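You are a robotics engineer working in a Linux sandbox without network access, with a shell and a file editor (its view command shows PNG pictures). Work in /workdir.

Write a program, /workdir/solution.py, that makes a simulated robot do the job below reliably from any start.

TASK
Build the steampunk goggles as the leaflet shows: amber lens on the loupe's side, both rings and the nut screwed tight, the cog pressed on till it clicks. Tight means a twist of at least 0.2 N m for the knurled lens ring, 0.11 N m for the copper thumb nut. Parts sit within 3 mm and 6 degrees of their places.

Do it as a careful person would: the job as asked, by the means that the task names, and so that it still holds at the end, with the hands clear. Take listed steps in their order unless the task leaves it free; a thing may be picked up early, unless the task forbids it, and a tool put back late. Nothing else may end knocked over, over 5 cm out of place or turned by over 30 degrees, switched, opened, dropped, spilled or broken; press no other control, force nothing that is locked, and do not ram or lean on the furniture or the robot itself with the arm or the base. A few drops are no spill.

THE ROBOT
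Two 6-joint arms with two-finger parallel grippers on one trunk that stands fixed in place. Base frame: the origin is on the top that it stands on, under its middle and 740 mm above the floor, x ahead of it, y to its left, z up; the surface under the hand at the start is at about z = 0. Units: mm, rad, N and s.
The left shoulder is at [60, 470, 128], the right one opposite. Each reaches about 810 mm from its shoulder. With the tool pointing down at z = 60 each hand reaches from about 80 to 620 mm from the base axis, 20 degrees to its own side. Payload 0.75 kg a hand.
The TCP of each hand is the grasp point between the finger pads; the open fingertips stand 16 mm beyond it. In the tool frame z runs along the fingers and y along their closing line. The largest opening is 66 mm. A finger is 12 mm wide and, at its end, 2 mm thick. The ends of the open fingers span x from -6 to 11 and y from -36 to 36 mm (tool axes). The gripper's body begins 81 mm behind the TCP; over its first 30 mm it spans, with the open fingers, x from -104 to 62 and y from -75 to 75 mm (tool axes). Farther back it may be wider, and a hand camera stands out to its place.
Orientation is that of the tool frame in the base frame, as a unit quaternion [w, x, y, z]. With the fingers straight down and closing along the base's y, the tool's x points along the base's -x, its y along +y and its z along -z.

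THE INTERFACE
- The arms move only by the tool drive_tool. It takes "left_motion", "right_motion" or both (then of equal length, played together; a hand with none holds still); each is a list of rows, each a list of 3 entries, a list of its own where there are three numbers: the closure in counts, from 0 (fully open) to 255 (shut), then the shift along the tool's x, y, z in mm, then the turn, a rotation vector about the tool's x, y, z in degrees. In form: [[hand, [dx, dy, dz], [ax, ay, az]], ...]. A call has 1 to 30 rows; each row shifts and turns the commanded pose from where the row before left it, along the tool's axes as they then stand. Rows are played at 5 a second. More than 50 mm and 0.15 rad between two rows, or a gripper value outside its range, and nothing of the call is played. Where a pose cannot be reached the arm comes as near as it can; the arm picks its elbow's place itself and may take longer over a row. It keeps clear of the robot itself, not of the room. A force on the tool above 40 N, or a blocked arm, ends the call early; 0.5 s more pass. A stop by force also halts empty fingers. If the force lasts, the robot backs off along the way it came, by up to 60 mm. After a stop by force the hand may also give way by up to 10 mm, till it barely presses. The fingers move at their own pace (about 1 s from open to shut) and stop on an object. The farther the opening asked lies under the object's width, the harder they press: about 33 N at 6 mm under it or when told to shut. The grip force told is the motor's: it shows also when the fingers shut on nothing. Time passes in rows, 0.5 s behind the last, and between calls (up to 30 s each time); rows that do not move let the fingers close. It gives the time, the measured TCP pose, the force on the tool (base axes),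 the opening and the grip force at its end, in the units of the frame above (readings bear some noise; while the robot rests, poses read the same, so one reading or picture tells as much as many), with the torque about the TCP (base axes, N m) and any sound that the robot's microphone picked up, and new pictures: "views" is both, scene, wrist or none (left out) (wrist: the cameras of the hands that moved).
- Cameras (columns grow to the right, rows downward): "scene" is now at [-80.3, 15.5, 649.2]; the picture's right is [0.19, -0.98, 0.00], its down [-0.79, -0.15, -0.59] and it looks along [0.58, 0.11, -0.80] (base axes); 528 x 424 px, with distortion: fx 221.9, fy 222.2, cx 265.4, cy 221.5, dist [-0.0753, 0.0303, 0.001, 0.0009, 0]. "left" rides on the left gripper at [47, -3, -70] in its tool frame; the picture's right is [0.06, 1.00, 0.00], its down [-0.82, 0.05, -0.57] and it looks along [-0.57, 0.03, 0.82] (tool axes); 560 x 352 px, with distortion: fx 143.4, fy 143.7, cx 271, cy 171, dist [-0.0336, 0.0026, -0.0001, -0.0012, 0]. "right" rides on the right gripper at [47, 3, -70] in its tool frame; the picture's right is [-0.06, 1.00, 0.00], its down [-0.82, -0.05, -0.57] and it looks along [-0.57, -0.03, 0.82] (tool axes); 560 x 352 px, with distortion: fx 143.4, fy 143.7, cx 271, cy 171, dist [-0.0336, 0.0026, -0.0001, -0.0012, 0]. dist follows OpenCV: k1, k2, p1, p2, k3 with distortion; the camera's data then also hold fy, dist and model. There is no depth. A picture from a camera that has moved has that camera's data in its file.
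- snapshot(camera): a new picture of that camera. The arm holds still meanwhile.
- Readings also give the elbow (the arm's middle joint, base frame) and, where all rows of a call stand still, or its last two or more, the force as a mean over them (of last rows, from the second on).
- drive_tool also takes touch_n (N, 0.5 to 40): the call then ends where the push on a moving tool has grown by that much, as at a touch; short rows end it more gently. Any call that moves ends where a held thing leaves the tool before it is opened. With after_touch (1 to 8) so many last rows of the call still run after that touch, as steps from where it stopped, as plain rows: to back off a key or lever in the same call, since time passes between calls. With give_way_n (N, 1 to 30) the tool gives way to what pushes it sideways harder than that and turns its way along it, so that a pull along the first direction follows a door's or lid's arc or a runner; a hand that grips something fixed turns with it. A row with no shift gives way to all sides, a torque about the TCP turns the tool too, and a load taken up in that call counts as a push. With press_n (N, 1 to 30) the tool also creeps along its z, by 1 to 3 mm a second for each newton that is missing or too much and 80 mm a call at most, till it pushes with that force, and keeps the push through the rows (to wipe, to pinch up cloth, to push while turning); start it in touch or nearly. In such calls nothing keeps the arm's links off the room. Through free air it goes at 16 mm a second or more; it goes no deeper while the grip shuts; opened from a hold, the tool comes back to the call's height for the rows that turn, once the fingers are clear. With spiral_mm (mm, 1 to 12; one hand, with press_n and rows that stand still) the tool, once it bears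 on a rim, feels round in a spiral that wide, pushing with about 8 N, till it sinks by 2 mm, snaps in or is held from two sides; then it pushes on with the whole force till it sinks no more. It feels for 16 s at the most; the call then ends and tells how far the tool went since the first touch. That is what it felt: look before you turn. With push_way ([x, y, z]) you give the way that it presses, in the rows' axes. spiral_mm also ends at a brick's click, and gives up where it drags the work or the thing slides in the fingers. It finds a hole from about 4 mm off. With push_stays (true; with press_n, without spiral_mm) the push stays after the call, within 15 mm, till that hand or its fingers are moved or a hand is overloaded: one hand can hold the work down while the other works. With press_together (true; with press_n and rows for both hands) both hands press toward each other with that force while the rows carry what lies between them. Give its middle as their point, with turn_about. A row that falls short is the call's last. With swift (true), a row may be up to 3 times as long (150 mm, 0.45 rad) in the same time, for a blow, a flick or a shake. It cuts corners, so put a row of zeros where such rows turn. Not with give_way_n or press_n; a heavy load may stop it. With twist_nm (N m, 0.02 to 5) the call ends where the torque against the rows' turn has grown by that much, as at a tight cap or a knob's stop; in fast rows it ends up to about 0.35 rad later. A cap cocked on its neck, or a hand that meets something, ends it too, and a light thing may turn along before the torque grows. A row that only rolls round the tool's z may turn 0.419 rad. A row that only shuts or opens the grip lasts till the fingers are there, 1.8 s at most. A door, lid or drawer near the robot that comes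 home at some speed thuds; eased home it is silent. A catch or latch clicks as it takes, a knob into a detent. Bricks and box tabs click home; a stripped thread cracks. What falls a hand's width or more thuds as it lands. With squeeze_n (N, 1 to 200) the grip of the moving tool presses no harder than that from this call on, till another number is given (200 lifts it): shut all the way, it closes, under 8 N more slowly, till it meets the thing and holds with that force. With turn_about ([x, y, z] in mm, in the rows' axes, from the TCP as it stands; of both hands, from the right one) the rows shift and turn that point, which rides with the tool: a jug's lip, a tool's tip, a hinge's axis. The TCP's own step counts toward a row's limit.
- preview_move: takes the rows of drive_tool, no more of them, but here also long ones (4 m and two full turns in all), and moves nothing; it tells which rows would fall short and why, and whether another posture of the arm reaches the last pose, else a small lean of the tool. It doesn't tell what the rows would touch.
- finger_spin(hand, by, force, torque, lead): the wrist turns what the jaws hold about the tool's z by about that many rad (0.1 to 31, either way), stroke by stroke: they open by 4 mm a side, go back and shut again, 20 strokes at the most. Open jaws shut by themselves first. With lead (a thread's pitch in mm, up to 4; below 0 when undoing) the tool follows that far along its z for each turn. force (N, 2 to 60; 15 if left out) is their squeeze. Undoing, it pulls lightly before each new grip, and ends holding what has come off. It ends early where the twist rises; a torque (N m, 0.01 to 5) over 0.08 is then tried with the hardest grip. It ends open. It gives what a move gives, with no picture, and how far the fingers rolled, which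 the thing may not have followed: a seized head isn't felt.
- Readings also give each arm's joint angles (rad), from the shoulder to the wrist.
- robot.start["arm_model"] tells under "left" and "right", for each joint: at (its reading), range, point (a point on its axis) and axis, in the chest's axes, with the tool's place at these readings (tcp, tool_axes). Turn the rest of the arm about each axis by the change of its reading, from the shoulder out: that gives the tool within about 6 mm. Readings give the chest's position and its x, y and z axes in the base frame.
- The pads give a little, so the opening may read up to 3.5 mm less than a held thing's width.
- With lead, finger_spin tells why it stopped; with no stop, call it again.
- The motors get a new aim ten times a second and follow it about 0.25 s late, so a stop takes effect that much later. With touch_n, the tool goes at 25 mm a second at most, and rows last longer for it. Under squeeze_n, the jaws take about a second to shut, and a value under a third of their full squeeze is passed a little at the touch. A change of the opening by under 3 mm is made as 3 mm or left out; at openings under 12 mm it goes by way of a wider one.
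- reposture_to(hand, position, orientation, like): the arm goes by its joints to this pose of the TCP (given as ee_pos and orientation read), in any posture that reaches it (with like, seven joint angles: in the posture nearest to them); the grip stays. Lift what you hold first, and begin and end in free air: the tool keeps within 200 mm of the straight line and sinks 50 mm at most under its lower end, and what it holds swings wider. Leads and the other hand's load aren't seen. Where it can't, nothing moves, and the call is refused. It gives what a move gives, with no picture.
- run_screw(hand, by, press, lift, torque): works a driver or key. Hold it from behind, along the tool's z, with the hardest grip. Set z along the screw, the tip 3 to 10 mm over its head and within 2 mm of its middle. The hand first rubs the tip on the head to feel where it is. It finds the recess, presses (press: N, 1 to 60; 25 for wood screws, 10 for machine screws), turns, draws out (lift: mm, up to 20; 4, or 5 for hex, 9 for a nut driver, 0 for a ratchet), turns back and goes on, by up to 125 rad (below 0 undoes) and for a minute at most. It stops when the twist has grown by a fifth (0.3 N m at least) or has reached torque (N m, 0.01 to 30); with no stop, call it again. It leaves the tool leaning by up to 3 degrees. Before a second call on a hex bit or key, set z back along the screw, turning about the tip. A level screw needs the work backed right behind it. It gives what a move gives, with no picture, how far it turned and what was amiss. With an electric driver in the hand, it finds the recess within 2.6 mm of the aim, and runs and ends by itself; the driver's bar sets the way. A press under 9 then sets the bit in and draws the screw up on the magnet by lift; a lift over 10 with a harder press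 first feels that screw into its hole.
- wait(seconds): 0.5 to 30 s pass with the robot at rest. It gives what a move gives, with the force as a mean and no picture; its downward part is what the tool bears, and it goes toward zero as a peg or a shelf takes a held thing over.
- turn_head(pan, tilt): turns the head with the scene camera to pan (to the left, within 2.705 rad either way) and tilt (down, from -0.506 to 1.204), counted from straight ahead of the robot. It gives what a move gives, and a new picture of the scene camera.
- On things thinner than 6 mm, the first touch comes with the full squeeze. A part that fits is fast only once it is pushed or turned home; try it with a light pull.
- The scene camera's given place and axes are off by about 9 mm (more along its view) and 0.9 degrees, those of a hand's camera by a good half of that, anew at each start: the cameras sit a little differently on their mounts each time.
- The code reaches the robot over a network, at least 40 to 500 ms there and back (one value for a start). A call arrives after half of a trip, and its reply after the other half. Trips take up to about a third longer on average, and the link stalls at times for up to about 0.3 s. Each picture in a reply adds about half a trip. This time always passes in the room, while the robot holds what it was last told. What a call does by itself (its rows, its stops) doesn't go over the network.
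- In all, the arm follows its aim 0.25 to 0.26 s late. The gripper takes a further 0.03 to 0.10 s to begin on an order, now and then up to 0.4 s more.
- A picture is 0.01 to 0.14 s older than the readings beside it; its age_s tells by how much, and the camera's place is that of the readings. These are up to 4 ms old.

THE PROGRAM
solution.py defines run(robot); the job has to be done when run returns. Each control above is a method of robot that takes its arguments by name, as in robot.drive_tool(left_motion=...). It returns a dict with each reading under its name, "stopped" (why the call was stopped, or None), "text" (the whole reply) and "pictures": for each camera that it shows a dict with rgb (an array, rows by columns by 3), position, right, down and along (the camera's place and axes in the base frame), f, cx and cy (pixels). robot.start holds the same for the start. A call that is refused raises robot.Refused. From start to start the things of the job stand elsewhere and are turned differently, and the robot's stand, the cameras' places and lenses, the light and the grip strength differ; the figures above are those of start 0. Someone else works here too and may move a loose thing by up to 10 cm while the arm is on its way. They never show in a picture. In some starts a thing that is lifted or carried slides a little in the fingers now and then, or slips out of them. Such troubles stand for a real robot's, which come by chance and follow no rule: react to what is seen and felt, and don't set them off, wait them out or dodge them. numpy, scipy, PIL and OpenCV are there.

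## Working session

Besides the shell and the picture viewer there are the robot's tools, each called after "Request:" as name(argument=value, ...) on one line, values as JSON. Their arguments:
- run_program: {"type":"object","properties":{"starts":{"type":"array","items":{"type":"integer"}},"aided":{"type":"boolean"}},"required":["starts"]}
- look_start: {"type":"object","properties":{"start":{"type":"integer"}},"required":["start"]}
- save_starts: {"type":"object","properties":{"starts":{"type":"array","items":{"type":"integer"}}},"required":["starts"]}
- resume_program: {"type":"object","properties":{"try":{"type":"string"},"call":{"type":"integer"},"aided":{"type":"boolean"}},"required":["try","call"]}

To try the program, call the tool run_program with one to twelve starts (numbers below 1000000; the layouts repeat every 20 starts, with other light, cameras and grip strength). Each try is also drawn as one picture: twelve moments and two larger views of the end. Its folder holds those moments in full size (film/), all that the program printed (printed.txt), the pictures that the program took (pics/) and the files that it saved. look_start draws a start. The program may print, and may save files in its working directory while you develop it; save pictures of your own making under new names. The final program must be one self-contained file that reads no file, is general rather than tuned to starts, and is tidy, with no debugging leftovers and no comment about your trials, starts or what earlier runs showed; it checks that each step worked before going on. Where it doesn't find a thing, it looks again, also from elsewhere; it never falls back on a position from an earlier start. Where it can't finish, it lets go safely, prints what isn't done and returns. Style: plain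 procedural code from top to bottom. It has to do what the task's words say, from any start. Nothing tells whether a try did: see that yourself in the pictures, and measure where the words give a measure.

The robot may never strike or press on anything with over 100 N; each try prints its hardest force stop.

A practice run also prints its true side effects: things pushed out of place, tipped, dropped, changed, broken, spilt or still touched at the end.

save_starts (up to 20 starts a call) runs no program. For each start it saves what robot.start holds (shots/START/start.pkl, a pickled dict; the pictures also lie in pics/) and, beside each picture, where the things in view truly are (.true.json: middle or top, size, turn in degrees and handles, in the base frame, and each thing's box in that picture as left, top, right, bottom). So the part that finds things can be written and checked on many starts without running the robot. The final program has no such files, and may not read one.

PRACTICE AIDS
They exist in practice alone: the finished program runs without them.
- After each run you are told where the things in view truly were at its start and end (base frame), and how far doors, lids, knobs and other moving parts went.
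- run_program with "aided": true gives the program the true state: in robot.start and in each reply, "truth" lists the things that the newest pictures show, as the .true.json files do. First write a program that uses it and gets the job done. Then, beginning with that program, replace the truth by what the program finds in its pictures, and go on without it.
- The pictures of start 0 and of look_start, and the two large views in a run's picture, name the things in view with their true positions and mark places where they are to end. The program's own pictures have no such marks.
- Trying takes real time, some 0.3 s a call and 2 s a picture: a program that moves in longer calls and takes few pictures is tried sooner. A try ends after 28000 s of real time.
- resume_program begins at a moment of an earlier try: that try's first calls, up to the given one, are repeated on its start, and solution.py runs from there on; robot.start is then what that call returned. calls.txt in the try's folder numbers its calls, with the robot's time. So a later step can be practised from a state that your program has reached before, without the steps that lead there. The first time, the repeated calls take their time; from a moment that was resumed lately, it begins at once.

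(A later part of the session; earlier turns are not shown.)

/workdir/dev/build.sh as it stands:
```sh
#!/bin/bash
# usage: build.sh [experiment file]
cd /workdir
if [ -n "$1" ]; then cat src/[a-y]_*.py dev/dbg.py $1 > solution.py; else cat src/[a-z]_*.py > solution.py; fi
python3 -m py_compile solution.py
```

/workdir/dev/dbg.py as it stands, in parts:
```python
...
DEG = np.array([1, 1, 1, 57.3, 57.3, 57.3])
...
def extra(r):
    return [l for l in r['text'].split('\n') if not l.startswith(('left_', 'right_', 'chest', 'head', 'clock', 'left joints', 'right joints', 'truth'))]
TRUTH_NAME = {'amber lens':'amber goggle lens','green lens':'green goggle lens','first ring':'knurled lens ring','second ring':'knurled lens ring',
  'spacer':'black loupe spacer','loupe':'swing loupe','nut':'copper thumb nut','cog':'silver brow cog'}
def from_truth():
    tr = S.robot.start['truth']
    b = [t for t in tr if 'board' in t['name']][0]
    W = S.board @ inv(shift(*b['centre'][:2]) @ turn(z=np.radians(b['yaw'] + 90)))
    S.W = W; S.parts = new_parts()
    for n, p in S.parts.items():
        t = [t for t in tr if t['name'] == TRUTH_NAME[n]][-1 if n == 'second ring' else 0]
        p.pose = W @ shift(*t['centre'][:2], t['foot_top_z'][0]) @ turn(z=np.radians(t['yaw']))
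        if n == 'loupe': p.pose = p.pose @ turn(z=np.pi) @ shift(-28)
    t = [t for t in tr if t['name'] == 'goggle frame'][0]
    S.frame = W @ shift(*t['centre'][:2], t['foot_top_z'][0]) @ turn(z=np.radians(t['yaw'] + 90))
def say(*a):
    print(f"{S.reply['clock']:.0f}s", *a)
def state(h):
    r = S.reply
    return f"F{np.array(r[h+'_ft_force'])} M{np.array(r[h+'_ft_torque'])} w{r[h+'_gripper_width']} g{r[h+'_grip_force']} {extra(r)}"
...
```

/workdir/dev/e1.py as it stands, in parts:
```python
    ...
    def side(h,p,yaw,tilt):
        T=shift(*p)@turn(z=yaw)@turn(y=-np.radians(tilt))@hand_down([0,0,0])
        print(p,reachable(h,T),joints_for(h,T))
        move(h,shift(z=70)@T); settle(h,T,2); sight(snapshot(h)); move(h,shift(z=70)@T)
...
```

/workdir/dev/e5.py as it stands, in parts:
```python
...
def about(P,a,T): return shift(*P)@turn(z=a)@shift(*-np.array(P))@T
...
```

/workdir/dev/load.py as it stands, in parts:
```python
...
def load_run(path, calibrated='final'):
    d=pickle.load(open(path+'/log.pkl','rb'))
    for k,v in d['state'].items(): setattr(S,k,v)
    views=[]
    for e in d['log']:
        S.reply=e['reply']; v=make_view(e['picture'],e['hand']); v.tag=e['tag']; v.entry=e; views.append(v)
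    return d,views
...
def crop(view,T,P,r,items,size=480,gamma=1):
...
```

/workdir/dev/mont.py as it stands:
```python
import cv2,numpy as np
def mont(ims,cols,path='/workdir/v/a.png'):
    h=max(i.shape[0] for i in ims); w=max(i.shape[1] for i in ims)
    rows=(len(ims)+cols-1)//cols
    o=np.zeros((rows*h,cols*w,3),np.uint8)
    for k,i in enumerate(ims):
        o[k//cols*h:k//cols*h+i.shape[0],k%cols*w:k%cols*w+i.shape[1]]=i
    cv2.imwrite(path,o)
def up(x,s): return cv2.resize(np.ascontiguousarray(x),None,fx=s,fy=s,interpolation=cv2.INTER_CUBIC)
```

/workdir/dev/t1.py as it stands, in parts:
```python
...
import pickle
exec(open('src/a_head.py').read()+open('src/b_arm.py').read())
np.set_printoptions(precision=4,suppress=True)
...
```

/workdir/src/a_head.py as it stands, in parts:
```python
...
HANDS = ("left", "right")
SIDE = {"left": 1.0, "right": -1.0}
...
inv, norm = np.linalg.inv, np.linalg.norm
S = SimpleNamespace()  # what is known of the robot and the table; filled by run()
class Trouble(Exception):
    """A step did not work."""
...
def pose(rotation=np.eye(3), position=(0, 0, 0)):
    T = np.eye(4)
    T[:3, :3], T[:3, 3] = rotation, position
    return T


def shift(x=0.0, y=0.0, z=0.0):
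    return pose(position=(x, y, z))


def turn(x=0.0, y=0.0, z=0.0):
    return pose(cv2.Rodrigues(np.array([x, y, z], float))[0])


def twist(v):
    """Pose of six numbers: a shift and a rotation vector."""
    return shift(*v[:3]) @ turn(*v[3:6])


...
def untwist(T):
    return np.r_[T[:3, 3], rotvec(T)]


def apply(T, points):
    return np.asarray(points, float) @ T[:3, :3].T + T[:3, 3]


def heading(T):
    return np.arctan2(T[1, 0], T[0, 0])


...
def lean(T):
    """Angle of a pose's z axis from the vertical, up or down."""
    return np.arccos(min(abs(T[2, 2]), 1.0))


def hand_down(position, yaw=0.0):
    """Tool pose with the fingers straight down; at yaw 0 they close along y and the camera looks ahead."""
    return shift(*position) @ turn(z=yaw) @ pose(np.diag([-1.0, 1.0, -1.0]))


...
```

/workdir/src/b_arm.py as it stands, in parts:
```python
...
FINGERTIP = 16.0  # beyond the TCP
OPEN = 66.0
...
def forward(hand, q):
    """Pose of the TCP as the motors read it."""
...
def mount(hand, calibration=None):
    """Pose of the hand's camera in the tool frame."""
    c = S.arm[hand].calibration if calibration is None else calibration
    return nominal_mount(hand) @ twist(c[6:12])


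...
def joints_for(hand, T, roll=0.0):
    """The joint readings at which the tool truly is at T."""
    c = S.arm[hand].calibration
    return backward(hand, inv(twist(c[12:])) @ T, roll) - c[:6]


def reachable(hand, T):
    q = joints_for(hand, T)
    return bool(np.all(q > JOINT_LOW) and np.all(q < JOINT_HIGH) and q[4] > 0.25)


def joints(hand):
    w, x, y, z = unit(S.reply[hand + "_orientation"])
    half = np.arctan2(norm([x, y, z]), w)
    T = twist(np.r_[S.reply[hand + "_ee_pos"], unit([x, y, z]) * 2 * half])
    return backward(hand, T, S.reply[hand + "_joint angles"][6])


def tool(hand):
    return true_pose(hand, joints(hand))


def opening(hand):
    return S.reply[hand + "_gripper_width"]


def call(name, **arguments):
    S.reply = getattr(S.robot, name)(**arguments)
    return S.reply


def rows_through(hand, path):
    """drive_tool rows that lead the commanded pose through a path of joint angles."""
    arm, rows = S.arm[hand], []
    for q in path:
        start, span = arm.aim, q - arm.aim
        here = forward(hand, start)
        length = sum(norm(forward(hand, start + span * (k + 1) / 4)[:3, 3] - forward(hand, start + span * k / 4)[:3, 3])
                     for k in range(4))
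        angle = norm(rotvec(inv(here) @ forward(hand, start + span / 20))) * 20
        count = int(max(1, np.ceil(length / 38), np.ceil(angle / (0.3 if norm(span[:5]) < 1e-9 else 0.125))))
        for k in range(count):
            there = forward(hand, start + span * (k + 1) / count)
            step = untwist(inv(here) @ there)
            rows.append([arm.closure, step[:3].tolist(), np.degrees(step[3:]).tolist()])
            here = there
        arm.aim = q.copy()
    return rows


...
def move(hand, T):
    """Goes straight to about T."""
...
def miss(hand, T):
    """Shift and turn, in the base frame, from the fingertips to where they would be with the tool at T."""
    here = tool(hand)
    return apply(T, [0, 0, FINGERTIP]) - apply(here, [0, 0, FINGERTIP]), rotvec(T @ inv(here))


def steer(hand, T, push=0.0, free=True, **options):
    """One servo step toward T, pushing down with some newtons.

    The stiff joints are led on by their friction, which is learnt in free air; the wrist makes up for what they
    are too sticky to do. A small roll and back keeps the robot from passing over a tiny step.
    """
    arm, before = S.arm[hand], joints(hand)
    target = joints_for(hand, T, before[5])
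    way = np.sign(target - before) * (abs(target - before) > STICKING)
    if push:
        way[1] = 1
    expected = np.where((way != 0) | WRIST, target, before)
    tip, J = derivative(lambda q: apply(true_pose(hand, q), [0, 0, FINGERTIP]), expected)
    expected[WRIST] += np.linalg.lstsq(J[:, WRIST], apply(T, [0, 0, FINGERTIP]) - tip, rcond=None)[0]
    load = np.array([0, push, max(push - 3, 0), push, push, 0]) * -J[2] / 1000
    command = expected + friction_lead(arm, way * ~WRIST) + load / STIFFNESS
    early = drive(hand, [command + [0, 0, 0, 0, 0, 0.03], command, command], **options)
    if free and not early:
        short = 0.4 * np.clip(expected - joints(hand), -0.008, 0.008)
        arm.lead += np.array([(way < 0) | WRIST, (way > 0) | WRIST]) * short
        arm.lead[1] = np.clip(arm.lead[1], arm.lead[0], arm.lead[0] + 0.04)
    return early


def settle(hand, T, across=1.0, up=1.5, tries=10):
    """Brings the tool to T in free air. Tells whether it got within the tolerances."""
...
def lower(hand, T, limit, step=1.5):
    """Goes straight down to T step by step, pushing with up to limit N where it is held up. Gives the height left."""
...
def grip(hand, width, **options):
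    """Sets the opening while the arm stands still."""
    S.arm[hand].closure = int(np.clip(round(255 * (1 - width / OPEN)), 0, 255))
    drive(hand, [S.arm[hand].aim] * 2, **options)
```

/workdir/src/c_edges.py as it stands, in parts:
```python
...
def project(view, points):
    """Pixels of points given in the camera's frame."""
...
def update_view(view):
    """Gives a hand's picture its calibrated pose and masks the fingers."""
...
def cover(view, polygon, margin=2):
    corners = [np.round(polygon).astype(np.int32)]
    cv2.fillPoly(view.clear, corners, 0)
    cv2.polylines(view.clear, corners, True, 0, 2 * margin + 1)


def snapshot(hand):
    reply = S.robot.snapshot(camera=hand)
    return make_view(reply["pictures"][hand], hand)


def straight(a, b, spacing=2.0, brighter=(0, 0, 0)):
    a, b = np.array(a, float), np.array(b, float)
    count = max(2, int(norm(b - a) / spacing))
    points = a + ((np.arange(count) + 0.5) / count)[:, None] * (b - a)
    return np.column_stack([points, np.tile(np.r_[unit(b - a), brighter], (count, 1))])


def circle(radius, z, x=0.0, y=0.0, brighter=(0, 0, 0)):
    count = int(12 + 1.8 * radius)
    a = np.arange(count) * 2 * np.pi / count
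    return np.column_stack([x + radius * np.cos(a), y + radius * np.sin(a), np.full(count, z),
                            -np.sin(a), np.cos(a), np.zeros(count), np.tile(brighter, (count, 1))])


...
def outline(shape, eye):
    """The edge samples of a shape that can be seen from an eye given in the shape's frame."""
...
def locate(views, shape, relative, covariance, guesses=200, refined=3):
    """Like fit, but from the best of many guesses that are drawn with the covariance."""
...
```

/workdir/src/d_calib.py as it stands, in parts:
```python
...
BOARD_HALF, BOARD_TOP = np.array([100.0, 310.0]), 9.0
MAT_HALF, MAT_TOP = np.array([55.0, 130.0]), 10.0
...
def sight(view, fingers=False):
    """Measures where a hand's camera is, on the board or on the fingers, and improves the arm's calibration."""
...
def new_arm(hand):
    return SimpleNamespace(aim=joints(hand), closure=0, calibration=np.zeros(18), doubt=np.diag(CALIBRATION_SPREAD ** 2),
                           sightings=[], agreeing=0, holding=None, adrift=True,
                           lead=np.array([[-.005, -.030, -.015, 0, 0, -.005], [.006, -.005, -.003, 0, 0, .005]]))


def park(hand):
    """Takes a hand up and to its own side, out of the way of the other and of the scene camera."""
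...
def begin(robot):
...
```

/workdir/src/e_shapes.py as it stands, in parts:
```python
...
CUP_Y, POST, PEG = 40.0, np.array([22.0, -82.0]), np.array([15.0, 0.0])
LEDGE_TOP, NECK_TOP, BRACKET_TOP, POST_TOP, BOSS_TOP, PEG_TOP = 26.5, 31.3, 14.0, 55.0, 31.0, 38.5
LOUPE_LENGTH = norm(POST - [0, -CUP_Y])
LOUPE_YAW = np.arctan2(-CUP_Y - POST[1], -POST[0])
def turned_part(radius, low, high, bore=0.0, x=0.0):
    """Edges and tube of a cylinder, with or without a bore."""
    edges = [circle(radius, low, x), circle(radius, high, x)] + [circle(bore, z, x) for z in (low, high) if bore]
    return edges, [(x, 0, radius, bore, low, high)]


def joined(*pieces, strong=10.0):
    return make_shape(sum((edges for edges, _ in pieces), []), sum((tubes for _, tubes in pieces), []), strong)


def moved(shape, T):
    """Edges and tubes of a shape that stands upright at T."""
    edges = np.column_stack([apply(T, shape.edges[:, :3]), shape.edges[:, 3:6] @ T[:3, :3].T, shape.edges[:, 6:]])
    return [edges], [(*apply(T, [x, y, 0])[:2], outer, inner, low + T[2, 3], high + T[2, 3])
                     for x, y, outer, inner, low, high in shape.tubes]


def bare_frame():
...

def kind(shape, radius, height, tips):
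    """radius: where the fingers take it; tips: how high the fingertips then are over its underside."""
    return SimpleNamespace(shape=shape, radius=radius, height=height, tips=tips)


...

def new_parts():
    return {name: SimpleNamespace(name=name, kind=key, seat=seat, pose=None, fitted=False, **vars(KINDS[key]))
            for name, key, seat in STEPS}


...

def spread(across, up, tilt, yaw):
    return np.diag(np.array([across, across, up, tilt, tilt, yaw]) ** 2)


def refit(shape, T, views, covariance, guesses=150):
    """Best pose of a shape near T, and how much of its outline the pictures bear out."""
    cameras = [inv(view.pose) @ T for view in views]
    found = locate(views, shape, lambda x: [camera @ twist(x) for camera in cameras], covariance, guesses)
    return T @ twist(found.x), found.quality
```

View /workdir/v/a.png

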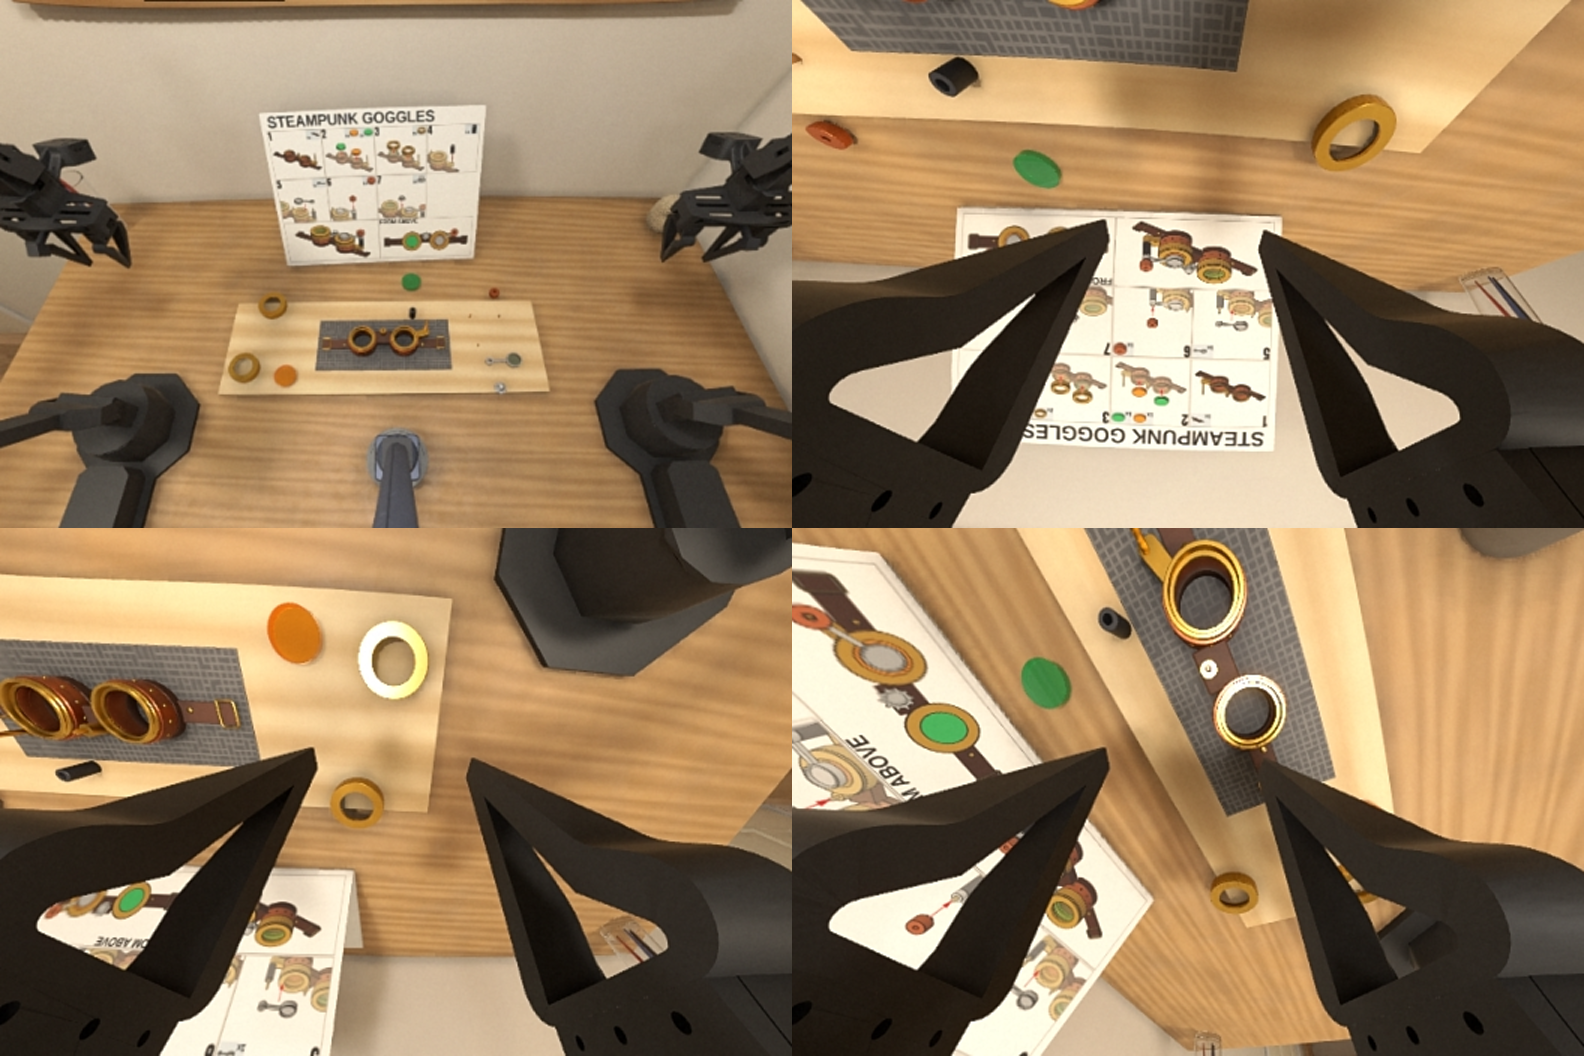

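```bash
cd /workdir; python3 - <<'EOF'
import re
s=open('src/b_arm.py').read()
s=s.replace("np.ceil(length / 38)","np.ceil(length / (20 if arm.holding else 38))")
s=s.replace("[command + [0, 0, 0, 0, 0, 0.03], command, command]","[command + [0, 0, 0, 0, 0, 0.03 * SIDE[hand]], command, command]")
s=s.replace('''def call(name''','''def roll_torque(hand):
    """Torque with which the hand turns clockwise about its own axis, the joint's friction included."""
    return -np.dot(S.reply[hand + "_ft_torque"], forward(hand, joints(hand))[:3, 2])


def call(name''')
open('src/b_arm.py','w').write(s)
s=open('src/e_shapes.py').read()
a=s.index('def kind('); b=s.index('def new_parts')
s=s[:a]+'''def kind(shape, radius, height, hold, rest=0.0, entry=0.0):
    """radius, hold: where the fingers take it; over its seat, it meets the frame at entry and is let go at rest."""
    return SimpleNamespace(shape=shape, radius=radius, height=height, hold=hold, rest=rest, entry=entry)


STEM = [straight((7, -2, 4), (32, -2, 4)), straight((32, 2, 4), (7, 2, 4))], []
KINDS = {
    "frame": kind(joined(bare_frame(), strong=15.0), 27, POST_TOP, 15.0),
    "lens": kind(joined(turned_part(21, 0, 8.5)), 21, 8.5, 6.5, 2.5, 5.0),
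    "ring": kind(joined(turned_part(29, 0, 14), ([circle(17.5, 14)], [])), 29, 14, 8.0, 3.0, 8.0),
    "spacer": kind(joined(turned_part(7, 0, 26, 3)), 7, 26, 19.0, 0.0, 41.0),
    "loupe": kind(joined(turned_part(6.5, 0, 8, 2.75), turned_part(15, 0, 8, 12.5, LOUPE_LENGTH), STEM), 6.5, 8, 5.5, 0.0, 15.0),
    "nut": kind(joined(turned_part(11, 4, 14, 2.75)), 11, 14, 8.5, 3.0, 7.0),
    "cog": kind(joined(([circle(9.7, 2.5), circle(6.8, 2.5), circle(6.8, 9)], [(0, 0, 6.8, 0, 2.5, 9)])), 6.8, 14, 7.0, 3.0, 7.5),
}
# In the leaflet's order: name, kind, and the part's place on the frame.
STEPS = (
    ("frame", "frame", np.eye(4)),
    ("amber lens", "lens", shift(0, -CUP_Y, LEDGE_TOP)),
    ("green lens", "lens", shift(0, CUP_Y, LEDGE_TOP)),
    ("first ring", "ring", shift(0, -CUP_Y, 24)),
    ("second ring", "ring", shift(0, CUP_Y, 24)),
    ("spacer", "spacer", shift(*POST, BRACKET_TOP)),
    ("loupe", "loupe", shift(*POST, BRACKET_TOP + 26) @ turn(z=LOUPE_YAW)),
    ("nut", "nut", shift(*POST, BRACKET_TOP + 34)),
    ("cog", "cog", shift(*PEG, BOSS_TOP)),
)


def new_parts():
    """pose: in the base frame while the part is loose; fitted: its pose on the frame once it is there."""
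    return {name: SimpleNamespace(name=name, kind=key, seat=seat, pose=None, fitted=None, **vars(KINDS[key]))
            for name, key, seat in STEPS}


def mark_fitted(part, where):
    """Notes that a part is on the frame, or no longer is, and redraws the frame's outline."""
    part.fitted = where
    S.frame.shape = joined(bare_frame(), *(moved(p.shape, p.fitted) for p in S.parts.values() if p.fitted is not None),
                           strong=15.0)


'''+s[s.index('def spread'):]
open('src/e_shapes.py','w').write(s)
EOF
cat > src/f_room.py <<'EOF'
# ---------------------------------------------------------------- room for the hand, and the choice of a grasp

PINS = ((70, -180), (70, -240), (0, -190))  # on the board
LEAFLET_HALF, LEAFLET_DEPTH, LEAFLET_TOP = 210.0, 96.0, 265.0
BITE = 3.5  # how far the fingertips reach past the point where they hold a part
BODY = np.array([(x, y, z) for x, y, near in ((-104, 0, -90), (-104, 25, -90), (-104, -25, -90), (62, 22, -58), (62, -22, -58),
                                              (30, 75, -81), (30, -75, -81), (-30, 75, -81), (-30, -75, -81), (0, 75, -60),
                                              (0, -75, -60), (-60, 0, -81), (62, 0, -58)) for z in (near, -125)])


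def finger_points(width):
    return np.array([(x, side * (width / 2 + y), FINGERTIP - h) for side in (1, -1) for h in (0, 8, 16, 28, 42, 58)
                     for x in (-3.5 - 0.35 * h, 3, 9.5 + 0.2 * h) for y in (0, 2.5 + 0.42 * h)])


def columns(part, T):
    """Upright cylinders (x, y, radius, top) that cover a part at T."""
    if part.kind == "frame":
        pieces = [(x, y, outer, high) for x, y, outer, _, _, high in part.shape.tubes] + [(*PEG, 1.5, PEG_TOP)]
        pieces += [(0, y, 14, 6) for y in (-110, -92, -74, 74, 92, 110)] + [(8, 0, 13, 17), (18, -75, 11, BRACKET_TOP)]
    elif part.kind == "loupe":
        pieces = [(0, 0, 6.5, 8), (13, 0, 4, 6), (24, 0, 4, 6), (LOUPE_LENGTH, 0, 15, 8)]
    else:
        outer = 11 if part.kind == "cog" else part.radius
        return np.array([[*apply(T, [0, 0, z])[:2], outer, apply(T, [0, 0, z])[2] + outer * np.sin(lean(T))]
                         for z in (0, part.height)])
    return np.array([[*apply(T, [x, y, top])[:2], radius, apply(T, [x, y, top])[2]] for x, y, radius, top in pieces])


def obstacles(*but):
    """Cylinders over the board's pins and all that lies about."""
    found = [[(*apply(S.board, [*pin, 0])[:2], 3, 21) for pin in PINS]]
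    return np.vstack(found + [columns(part, part.pose) for part in S.parts.values()
                              if part.pose is not None and part.fitted is None and not any(part is p for p in but)])


def distance(points, things, upward=1.0):
    """Least distance from points to the table and what stands on it; distances upward count so many times."""
    on_board, on_leaflet = apply(inv(S.board), points), apply(inv(S.leaflet), points)
    beside = norm(points[:, None, :2] - things[:, :2], axis=2) - things[:, 2]
    return min(upward * points[:, 2].min(),
               np.maximum(beside, upward * (points[:, 2:] - things[:, 3])).min(),
               np.maximum((abs(on_board[:, :2]) - BOARD_HALF).max(1), upward * (points[:, 2] - BOARD_TOP)).min(),
               np.maximum(abs(on_leaflet[:, 1]) - LEAFLET_HALF,
                          abs(on_leaflet[:, 0]) - LEAFLET_DEPTH * (1 - points[:, 2] / LEAFLET_TOP)).min() - 5)


def off_robot(points):
    """Least distance from points to the camera's pole and the arms' feet."""
    return min(norm(points[:, :2], axis=1).min() - 50, norm(abs(points[:, :2]) - [60, 470], axis=1).min() - 95)


def strain(hand, T, width, things):
    """How awkward it is to have the hand at T: 0 at best, infinite where it cannot be."""
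    if not reachable(hand, T):
        return np.inf
    body, fingers, q = apply(T, BODY), apply(T, finger_points(width)), joints_for(hand, T)
    room = min(distance(fingers, things, 3.0), distance(body, things) - 5, off_robot(np.vstack([body, fingers])))
    if room < 1.5:
        return np.inf
    return 0.03 * max(9 - room, 0) ** 2 + 2 * lean(T) + 3 * max(0.85 - q[2], 0) + 0.1 * q[5] ** 2 + max(abs(q[3]) - 0.6, 0)


def wide(part):
    """Opening with which the fingers go round a part."""
    return min(OPEN, 2 * part.radius + 16)


def grasp(point, spin, pitch=0.0, pad=2.0):
    """Tool pose, in a part's frame, that holds it at a point."""
    return shift(*point) @ turn(z=spin) @ turn(y=pitch) @ hand_down([0, 0, FINGERTIP - BITE]) @ shift(-pad)


def grasps(part):
    """Ways to take a part, each with what speaks against it."""
    if part.kind == "frame":
        return [(grasp([0, y, part.hold], spin + skew, pitch), abs(skew) + 2 * abs(pitch)) for y in (CUP_Y, -CUP_Y)
                for spin in (np.pi / 2, -np.pi / 2) for skew in (-0.3, 0, 0.3) for pitch in (-0.25, 0, 0.25)]
    if lean(part.pose) > 1:
        level = np.arctan2(part.pose[2, 1], part.pose[2, 0])
        return [(grasp([0, 0, part.height / 2 + 2], level + spin, side * pitch), 0) for spin, side in ((0, 1), (np.pi, -1))
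                for pitch in np.pi / 2 + np.array([-0.72, -0.62, -0.5, 0, 0.5, 0.62, 0.72])]
    spins = np.radians(np.arange(0, 360, 15))
    if part.kind == "loupe":
        spins = spins[abs(np.cos(spins)) > 0.8]
    return [(grasp([0, 0, part.hold + 5 * abs(pitch)], spin, pitch), 2 * abs(pitch)) for spin in spins
            for pitch in (0, -0.2, 0.2, -0.4, 0.4)]


def plan(part, targets, hands=HANDS):
    """The easiest way to take a part and bring it to one of the targets (pose, what speaks against it), or None."""
    things, ways = obstacles(part), []
    for hand in hands:
        for hold, cost in grasps(part):
            ways.append((cost + strain(hand, part.pose @ hold, wide(part), things), hand, hold))
    best = SimpleNamespace(cost=np.inf)
    for cost, hand, hold in sorted(ways, key=lambda way: way[0]):
        for target, more in targets:
            if cost + more < best.cost:
                total = cost + more + strain(hand, target @ hold, 2 * part.radius + 5, things)
                if total < best.cost:
                    best = SimpleNamespace(cost=total, hand=hand, hold=hold, target=target)
    return best if best.cost < np.inf else None


def spun(T, part):
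    """All poses in which a part sits as at T."""
    spins = np.radians(np.arange(0, 360, 20)) if part.kind not in ("frame", "loupe") else [0]
    return [T @ turn(z=spin) for spin in spins]


def travel_height(a, b, reach):
    """Height that clears all within reach of the way from a to b."""
    things = obstacles(*(arm.holding for arm in S.arm.values()))
    span = (b - a)[:2]
    along = np.clip((things[:, :2] - a[:2]) @ span / max(span @ span, 1e-6), 0, 1)
    near = norm(things[:, :2] - a[:2] - along[:, None] * span, axis=1) < things[:, 2] + reach
    return max(things[near, 3].max(initial=0), MAT_TOP) + 14
EOF
cat > src/h_handle.py <<'EOF'
# ---------------------------------------------------------------- taking and placing

def travel(hand, T):
    """Goes to T over whatever is in the way."""
    arm, here = S.arm[hand], tool(hand)
    other = HANDS[hand == "left"]
    if abs(tool(other)[1, 3]) < 400 and not S.arm[other].pressing:
        park(other)
    hanging = FINGERTIP + (arm.holding.hold if arm.holding else 6)
    reach = {"frame": 170, "loupe": 70}.get(arm.holding.kind, 55) if arm.holding else 60
    height = travel_height(here[:3, 3], T[:3, 3], reach) + hanging
    if here[2, 3] < height - 3:
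        move(hand, shift(z=height - here[2, 3]) @ here)
    if T[2, 3] < height - 3:
        move(hand, shift(z=height - T[2, 3]) @ T)
    move(hand, T)


def look(hand):
    """A picture from where the hand is, which also keeps the arm's calibration fresh."""
    view = snapshot(hand)
    if not S.arm[hand].holding:
        sight(view)
    return view


def aside(hand, T):
    """A pose near T from which the camera sees past the fingers, or else T."""
    things = obstacles(S.arm[hand].holding)
    for x, y in ((-38, 0), (-25, 25), (-25, -25), (0, 35), (0, -35), (25, 0)):
        if strain(hand, T @ shift(x, y), OPEN, things) < np.inf:
            return T @ shift(x, y)
    return T


def see_held(hand, view):
    """Measures how the part lies in the fingers, and masks it in the picture."""
    arm = S.arm[hand]
    part, camera, pads = arm.holding, inv(mount(hand)), shift(2, 0, FINGERTIP - BITE)
    fits = [locate([view], part.shape, lambda x: [camera @ pads @ twist(x) @ inv(pads) @ arm.held],
                   np.diag(np.array([slide, 0.3, slide, 0.01, 0.03 * slide, 0.03 * slide]) ** 2)) for slide in (1.0, 4.0)]
    found = fits[int(fits[1].quality > fits[0].quality + 0.08)]
    arm.held = pads @ twist(found.x) @ inv(pads) @ arm.held
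    say(' held', part.name, arm.held[:3, 3], found.x * DEG, [round(f.quality, 2) for f in fits])  # DEBUG
    cover(view, cv2.convexHull(project(view, apply(camera @ arm.held, part.shape.edges[:, :3])).astype(np.float32))[:, 0], 3)


def see_frame(hand):
    """Measures the frame's pose anew, and that of a part in the hand."""
    view = snapshot(hand)
    if S.arm[hand].holding:
        see_held(hand, view)
    for scale in (1, 4):
        T, quality = refit(S.frame.shape, S.frame.pose, [view], spread(1.5 * scale, 1, 0.004, 0.015 * scale))
        say(' frame', untwist(inv(S.frame.pose) @ T) * DEG, round(quality, 2))  # DEBUG
        if quality > 0.27:
            S.frame.pose = T
            return view
    raise Trouble("the frame is not where it was")


def take(part, hand, hold):
    """Looks at a part from close by and picks it up."""
    arm, above = S.arm[hand], shift(z=-(part.height - part.hold + BITE + 12))
    S.tag = part.name + ' take'  # DEBUG
    grip(hand, OPEN)
    travel(hand, aside(hand, shift(z=10) @ part.pose @ hold @ above))
    views = [look(hand)]
    settle(hand, part.pose @ hold @ above, 2.0, 2.0, 3)
    views.append(look(hand))
    update_view(views[0])
    T, quality = refit(part.shape, part.pose, views, spread(3, 1.5, 0.02, 0.05))
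    say(part.name, 'seen', untwist(inv(part.pose) @ T) * DEG, round(quality, 2))  # DEBUG
    if quality < 0.25:
        raise Trouble(f"the {part.name} is not where it was")
    part.pose = T
    grip(hand, wide(part))
    settle(hand, T @ hold @ above @ shift(z=8), 1.0)
    settle(hand, T @ hold, 1.0, 0.8, 6)
    arm.held = inv(tool(hand)) @ T
    arm.held = shift(y=-apply(arm.held, apply(hold, [2, 0, FINGERTIP - BITE]))[1]) @ arm.held
    grip(hand, 0)
    say(' gripped', miss(hand, T @ hold)[0], state(hand))  # DEBUG
    if abs(opening(hand) + 1.3 - 2 * part.radius) > 3:
        raise Trouble(f"the fingers missed the {part.name}")
    arm.holding = part
    move(hand, shift(z=16) @ tool(hand))
    see_held(hand, snapshot(hand))


def holding_at(hand, target):
    """Tool pose that brings the held part to a target."""
    return target @ inv(S.arm[hand].held)


def let_go(hand, width):
    """Takes the load off, opens the fingers and draws them back."""
    arm = S.arm[hand]
    steer(hand, tool(hand), free=False)
    arm.holding = None
    grip(hand, min(width, OPEN))
    T = tool(hand)
    settle(hand, T @ shift(z=-10), 2.0, 3.0, 2)
    move(hand, shift(z=14) @ T @ shift(z=-14))


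def set_down(hand, target):
    """Puts the held part down on the board or the table."""
    part = S.arm[hand].holding
    S.tag = part.name + ' down'  # DEBUG
    travel(hand, shift(z=14) @ holding_at(hand, target))
    see_held(hand, snapshot(hand))
    settle(hand, shift(z=6) @ holding_at(hand, target), 1.5, 2.0, 5)
    left = lower(hand, shift(z=-3) @ holding_at(hand, target), 2)
    say(' set down', left - 3, state(hand))  # DEBUG
    part.pose = tool(hand) @ S.arm[hand].held
    let_go(hand, wide(part))


def put_on(hand, seat):
    """Lowers the held part onto its seat on the frame, feeling round it where it stays on the rim."""
    part = S.arm[hand].holding
    S.tag = part.name + ' put'  # DEBUG

    def at(height, offset=(0, 0)):
        return shift(*offset, height) @ holding_at(hand, S.frame.pose @ seat)
    travel(hand, aside(hand, at(max(part.entry + 14, POST_TOP + 10 - seat[2, 3]))))
    see_frame(hand)
    settle(hand, at(part.entry + 7), 1.5)
    for offset in ((0, 0), (0, 0), (1.3, 0), (-1.3, 0), (0, 1.3), (0, -1.3)):
        see_frame(hand)
        ok = settle(hand, at(part.entry + 2, offset), 0.6, 1.0, 12)
        say(' hover', ok, miss(hand, at(part.entry + 2, offset))[0])  # DEBUG
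        left = lower(hand, at(part.rest - 1.5, offset), 4) - 1.5
        say(' lowered', round(left, 1), miss(hand, at(part.rest, offset))[0], state(hand))  # DEBUG
        if left < min(part.entry - part.rest - 1, 2.5):
            mark_fitted(part, shift(z=part.rest + left) @ seat)
            return
        settle(hand, at(part.entry + 5), 1.5, 1.5, 4)
    raise Trouble(f"the {part.name} does not go onto its seat")


# ---------------------------------------------------------------- fastening

def on_strap(hand, height):
    """Pose of a hand that leans outward with its fingertips on the strap's end on its own side."""
    return (S.frame.pose @ shift(0, SIDE[hand] * 110, 3 + height) @ turn(x=-SIDE[hand] * 0.65)
            @ hand_down([0, 0, FINGERTIP]) @ shift(-2.5))


def hold_frame(hand):
    S.tag = 'hold'  # DEBUG
    grip(hand, 0)
    travel(hand, on_strap(hand, 30))
    settle(hand, on_strap(hand, 8), 1.5)
    left = lower(hand, on_strap(hand, -5), 10, 2)
    say('hold', left, state(hand))  # DEBUG
    S.arm[hand].pressing = True


def release_frame(hand):
    S.arm[hand].pressing = False
    steer(hand, tool(hand), free=False)
    move(hand, shift(z=40) @ tool(hand))
    park(hand)


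def screw(part, torque):
    """Turns a ring or the nut, stroke by stroke, till the twist has grown by torque; the other hand holds the frame."""
    hand, helper = HANDS if part.seat[1, 3] > 0 else HANDS[::-1]
    hold_frame(helper)
    S.tag = part.name + ' screw'  # DEBUG
    free, tight, first = [], False, np.pi / 2 - 0.3 * SIDE[hand]

    def at(height, spin=first):
        return S.frame.pose @ shift(*part.fitted[:3, 3]) @ grasp([0, 0, part.hold + height], spin, pad=0.5)
    for _ in range(8):
        grip(hand, wide(part))
        travel(hand, at(part.height + 8))
        see_frame(hand)
        settle(hand, at(part.height), 1.0)
        settle(hand, at(0), 0.8, 0.8, 6)
        grip(hand, 0)
        say(' regrip', miss(hand, at(0))[0], state(hand))  # DEBUG
        start, spin, out = tool(hand)[2, 3], first, []
        while spin > first - 3.3 and not tight:
            grown = roll_torque(hand) - np.median(free) if len(free) > 3 else 0
            spin -= 0.25 if grown < 0.06 else 0.08
            T = at(0, spin)
            steer(hand, shift(z=tool(hand)[2, 3] - T[2, 3]) @ T, 3, free=False)
            free.append(roll_torque(hand))
            tight = len(free) > 4 and free[-1] - np.median(free) > torque
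            out.append(f"{first - spin:.2f}:{free[-1]:.2f}/{tool(hand)[2, 3] - start:.1f}" + ''.join(extra(S.reply)))  # DEBUG
        say(' stroke', ' '.join(out), miss(hand, at(0, spin))[0])  # DEBUG
        snapshot(hand)  # DEBUG
        mark_fitted(part, part.seat if tight else shift(z=max(part.fitted[2, 3] - 1 - part.seat[2, 3], 0)) @ part.seat)
        let_go(hand, 2 * part.radius + 5)
        if tight:
            break
    release_frame(helper)
    see_frame(hand)
    return tight
EOF
sed -i 's/sightings=\[\], agreeing=0, holding=None, adrift=True,/sightings=[], agreeing=0, holding=None, held=None, pressing=False, adrift=True,/' src/d_calib.py
python3 - <<'EOF'
s=open('/workdir/dev/dbg.py').read()
a=s.index('def from_truth'); b=s.index('def say')
s=s[:a]+'''def from_truth():
    tr = S.robot.start['truth']
    b = [t for t in tr if 'board' in t['name']][0]
    W = S.board @ inv(shift(*b['centre'][:2]) @ turn(z=np.radians(b['yaw'] + 90)))
    S.W = W; S.parts = new_parts(); S.frame = S.parts['frame']
    for n, p in S.parts.items():
        t = [t for t in tr if t['name'] == TRUTH_NAME[n]][-1 if n == 'second ring' else 0]
        p.pose = W @ shift(*t['centre'][:2], t['foot_top_z'][0]) @ turn(z=np.radians(t['yaw']))
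        if n == 'loupe': p.pose = p.pose @ turn(z=np.pi) @ shift(-28)
        if n == 'frame': p.pose = p.pose @ turn(z=np.pi/2)
    t = [t for t in tr if 'leaflet' in t['name']][0]
    S.leaflet = W @ shift(*t['centre'][:2]) @ turn(z=np.radians(t['yaw'] + 90))
'''+s[b:]
s=s.replace("TRUTH_NAME = {","TRUTH_NAME = {'frame':'goggle frame',").replace("'truth'))]","'truth', 'stops so far'))]")
open('/workdir/dev/dbg.py','w').write(s)
EOF
cat > dev/e6.py <<'EOF'
def install(p,hands=HANDS):
    w=plan(p,[(shift(z=p.rest+.5)@S.frame.pose@T,0) for T in spun(p.seat,p)],hands)
    say('plan',p.name,w.hand,round(w.cost,2),'yaw',np.degrees([heading(-p.pose@w.hold),heading(-w.target@w.hold)]),round(lean(w.target@w.hold),2))
    seat=inv(S.frame.pose)@shift(z=-p.rest-.5)@w.target
    take(p,w.hand,w.hold); put_on(w.hand,seat); return w.hand
def experiment(robot):
    begin(robot); from_truth()
    # pole keep-out
    h='right'; move(h,hand_down([200,-150,60]))
    for yaw in (0,45,90,135,180,-90):
        out=[]
        for pitch in (0,):
          for r in range(170,60,-10):
            T=hand_down([r*.82,-r*.57,30],np.radians(yaw-35)); st=untwist(inv(forward(h,S.arm[h].aim))@T)
            t=extra(robot.preview_move(right_motion=[[0,st[:3].tolist(),np.degrees(st[3:]).tolist()]]))
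            if 'every row' not in t[0]: break
          print(yaw,r,round(off_robot(apply(T,np.vstack([BODY,finger_points(66)])))),t[0][:110])
    for n in ('spacer','loupe','nut'):
        p=S.parts[n]; h=install(p); let_go(h,wide(p)); see_frame(h)
    say(screw(S.parts['nut'],.3))
    p=S.parts['cog']; h=install(p); out=[]; G=tool(h)
    for f in range(4,36,3):
        steer(h,shift(z=tool(h)[2,3]-G[2,3])@G,f,False); out.append(f"{f}:{S.reply[h+'_ft_force'][2]}/{tool(h)[2,3]-G[2,3]:.1f}"+''.join(extra(S.reply)))
        if extra(S.reply): break
    say('press',' '.join(out)); snapshot(h); let_go(h,wide(p)); see_frame(h)
    move(h,shift(z=30)@tool(h)); snapshot(h)
EOF
dev/build.sh dev/e6.py
```

```text
(no output)
```

Request:
run_program(starts=[22], aided=true)

```text
start 22: the program ran to its end; ended at 155 s after 124 calls; force stops 0; side effects: none; picture: runs/016_start22/film.png
truly, at the start (base frame, mm): goggle frame middle [220.0, 25.0, 38.0], turned -90.0 degrees; green goggle lens middle [371.0, -33.0, 5.0], turned -80.0 degrees; amber goggle lens middle [154.0, 209.0, 14.0], turned -122.0 degrees; black loupe spacer middle [283.0, -33.0, 22.0], turned -137.0 degrees; swing loupe middle [181.0, -205.0, 13.0], turned -88.0 degrees; knurled lens ring middle [308.0, 256.0, 16.0], turned 18.0 degrees; knurled lens ring middle [170.0, 290.0, 16.0], turned -90.0 degrees; copper thumb nut middle [338.0, -208.0, 7.0], turned 179.0 degrees; silver brow cog middle [128.0, -192.0, 16.0], turned 21.0 degrees; goggles leaflet middle [524.0, 38.0, 133.0], turned -88.0 degrees; goggles project board middle [220.0, 25.0, 11.0], turned -90.0 degrees
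truly, at the end (base frame, mm): goggle frame middle [220.0, 25.0, 38.0], turned -90.0 degrees; green goggle lens middle [371.0, -33.0, 5.0], turned -80.0 degrees; amber goggle lens middle [154.0, 209.0, 14.0], turned -122.0 degrees; black loupe spacer middle [241.0, -57.0, 37.0], turned -141.0 degrees; swing loupe middle [181.0, -205.0, 13.0], turned -88.0 degrees; knurled lens ring middle [308.0, 256.0, 16.0], turned 18.0 degrees; knurled lens ring middle [170.0, 290.0, 16.0], turned -90.0 degrees; silver brow cog middle [128.0, -192.0, 16.0], turned 21.0 degrees; goggles project board middle [220.0, 25.0, 11.0], turned -90.0 degrees; tall glass middle [546.0, 704.0, 75.0], turned 90.0 degrees; goggles leaflet middle [524.0, 38.0, 133.0], turned -88.0 degrees
0 170 58 right hand would fall short: row 1 (row 1: the arm would meet the robot's body; short by 9.0 mm and 0.052 rad;
45 170 51 right hand would fall short: row 1 (row 1: the arm would meet the robot's body; short by 9.0 mm and 0.017 rad;
90 170 45 right hand would fall short: row 1 (row 1: the arm would meet the robot's body; short by 9.0 mm and 0.087 rad;
135 170 47 right hand would fall short: row 1 (row 1: the arm would meet the robot's body; short by 8.0 mm and 0.14 rad; 
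180 170 16 right hand would fall short: row 1 (row 1: the arm would meet the robot's body; short by 8.0 mm and 0.227 rad;
-90 170 45 right hand would fall short: row 1 (row 1: joint 6 at its end (1 is at the shoulder); short by 20.0 mm and 0.4
68s plan spacer right 0.12 yaw [58.45 55.45] 0.0
77s spacer seen [-0.1   0.28  0.43 -0.08  0.78  0.  ] 0.7
87s  gripped [ 0.06 -0.2  -0.24] F[4.  5.2 0.1] M[ 0.07 -0.03 -0.01] w12.5 g33.0 []
88s  held spacer [ 1.72  0.02 31.82] [-0.1   0.04  0.39  0.1  -0.64  0.  ] [np.float64(0.53), np.float64(0.53)]
92s  held spacer [ 1.54  0.02 32.11] [-0.1   0.02  0.29  0.05 -0.24  0.01] [np.float64(0.53), np.float64(0.55)]
92s  frame [ 0.2   0.   -0.8  -0.01 -0.15 -0.22] 0.62
95s  held spacer [ 1.52  0.12 32.33] [-0.05  0.07  0.22 -0.09  0.11 -0.02] [np.float64(0.39), np.float64(0.39)]
95s  frame [ 0.22 -0.1   0.5  -0.04  0.01  0.06] 0.53
96s  hover True [ 0.4  -0.02  0.39]
141s  lowered 0.2 [ 0.43 -0.45 -0.15] F[-2.4 -6.   7.1] M[ 0.12 -0.16  0.14] w12.2 g33.4 []
146s  frame [-0.27 -0.12  0.43 -0.04  0.07 -0.18] 0.36
146s plan loupe right 0.47 yaw [62.45 87.77] 0.0
155s loupe seen [-0.7  -3.43  2.13  0.07 -0.55 -1.56] 0.15
Traceback (most recent call last):
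  File "solution.py", line 1108, in run
    experiment(robot)
    ~~~~~~~~~~^^^^^^^
  File "solution.py", line 1131, in experiment
    p=S.parts[n]; h=install(p); let_go(h,wide(p)); see_frame(h)
                    ~~~~~~~^^^
  File "solution.py", line 1117, in install
    take(p,w.hand,w.hold); put_on(w.hand,seat); return w.hand
    ~~~~^^^^^^^^^^^^^^^^^
  File "solution.py", line 940, in take
    raise Trouble(f"the {part.name} is not where it was")
<run_path>.Trouble: the loupe is not where it was
```

```bash
cd /workdir; cat > /tmp/l.py <<'EOF'
exec(open('/workdir/dev/load.py').read())
d,V=load_run('runs/016_start22')
p=S.parts['loupe']
vs=[v for v in V if 'loupe' in v.tag]+[V[i] for i in (13,14,15,12)]
mont([crop(v,p.pose,[24,0,4],48,[(p.shape,p.pose)] ,500) for v in vs[:2]]+[crop(v,p.pose,[24,0,4],48,[] ,500) for v in vs],4)
EOF
python3 /tmp/l.py
cat > dev/e7.py <<'EOF'
import re
def experiment(robot):
    S.robot, S.reply, S.random = robot, robot.start, np.random.default_rng(0)
    S.arm = {hand: new_arm(hand) for hand in HANDS}
    for hand in HANDS: park(hand)
    h='right'; move(h,hand_down([230,-150,90])); first=True
    for bearing in (10,-10,-35,-60):
      for z in (20,35,60):
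        out=[]
        for yaw,pitch in ((0,0),(90,0),(180,0),(0,.3),(0,.55)):
            b=np.radians(bearing); u=np.array([np.cos(b),np.sin(b),0])
            def P(r): return hand_down(u*r+[0,0,z],b+np.radians(yaw))@turn(y=pitch)
            if yaw==180: mid=hand_down(u*240+[0,0,z+40],b+1.5)
            else: mid=shift(z=40)@P(240)
            rows=[];here=forward(h,S.arm[h].aim)
            for T in (mid,P(240),P(40)):
                st=untwist(inv(here)@T); here=T; rows.append([0,st[:3].tolist(),np.degrees(st[3:]).tolist()])
            t=extra(robot.preview_move(right_motion=rows))[0]
            if first: print(t, P(100)[:3,2]); first=False
            m=re.search(r'row (\d): (.*?); short by ([\d.]+) mm',t)
            out.append(f"{m[1]}{m[2][-5:]}:{40+float(m[3]):.0f}" if m else t[:20])
        print(bearing,z,out)
EOF
dev/build.sh dev/e7.py
```

```text
(no output)
```

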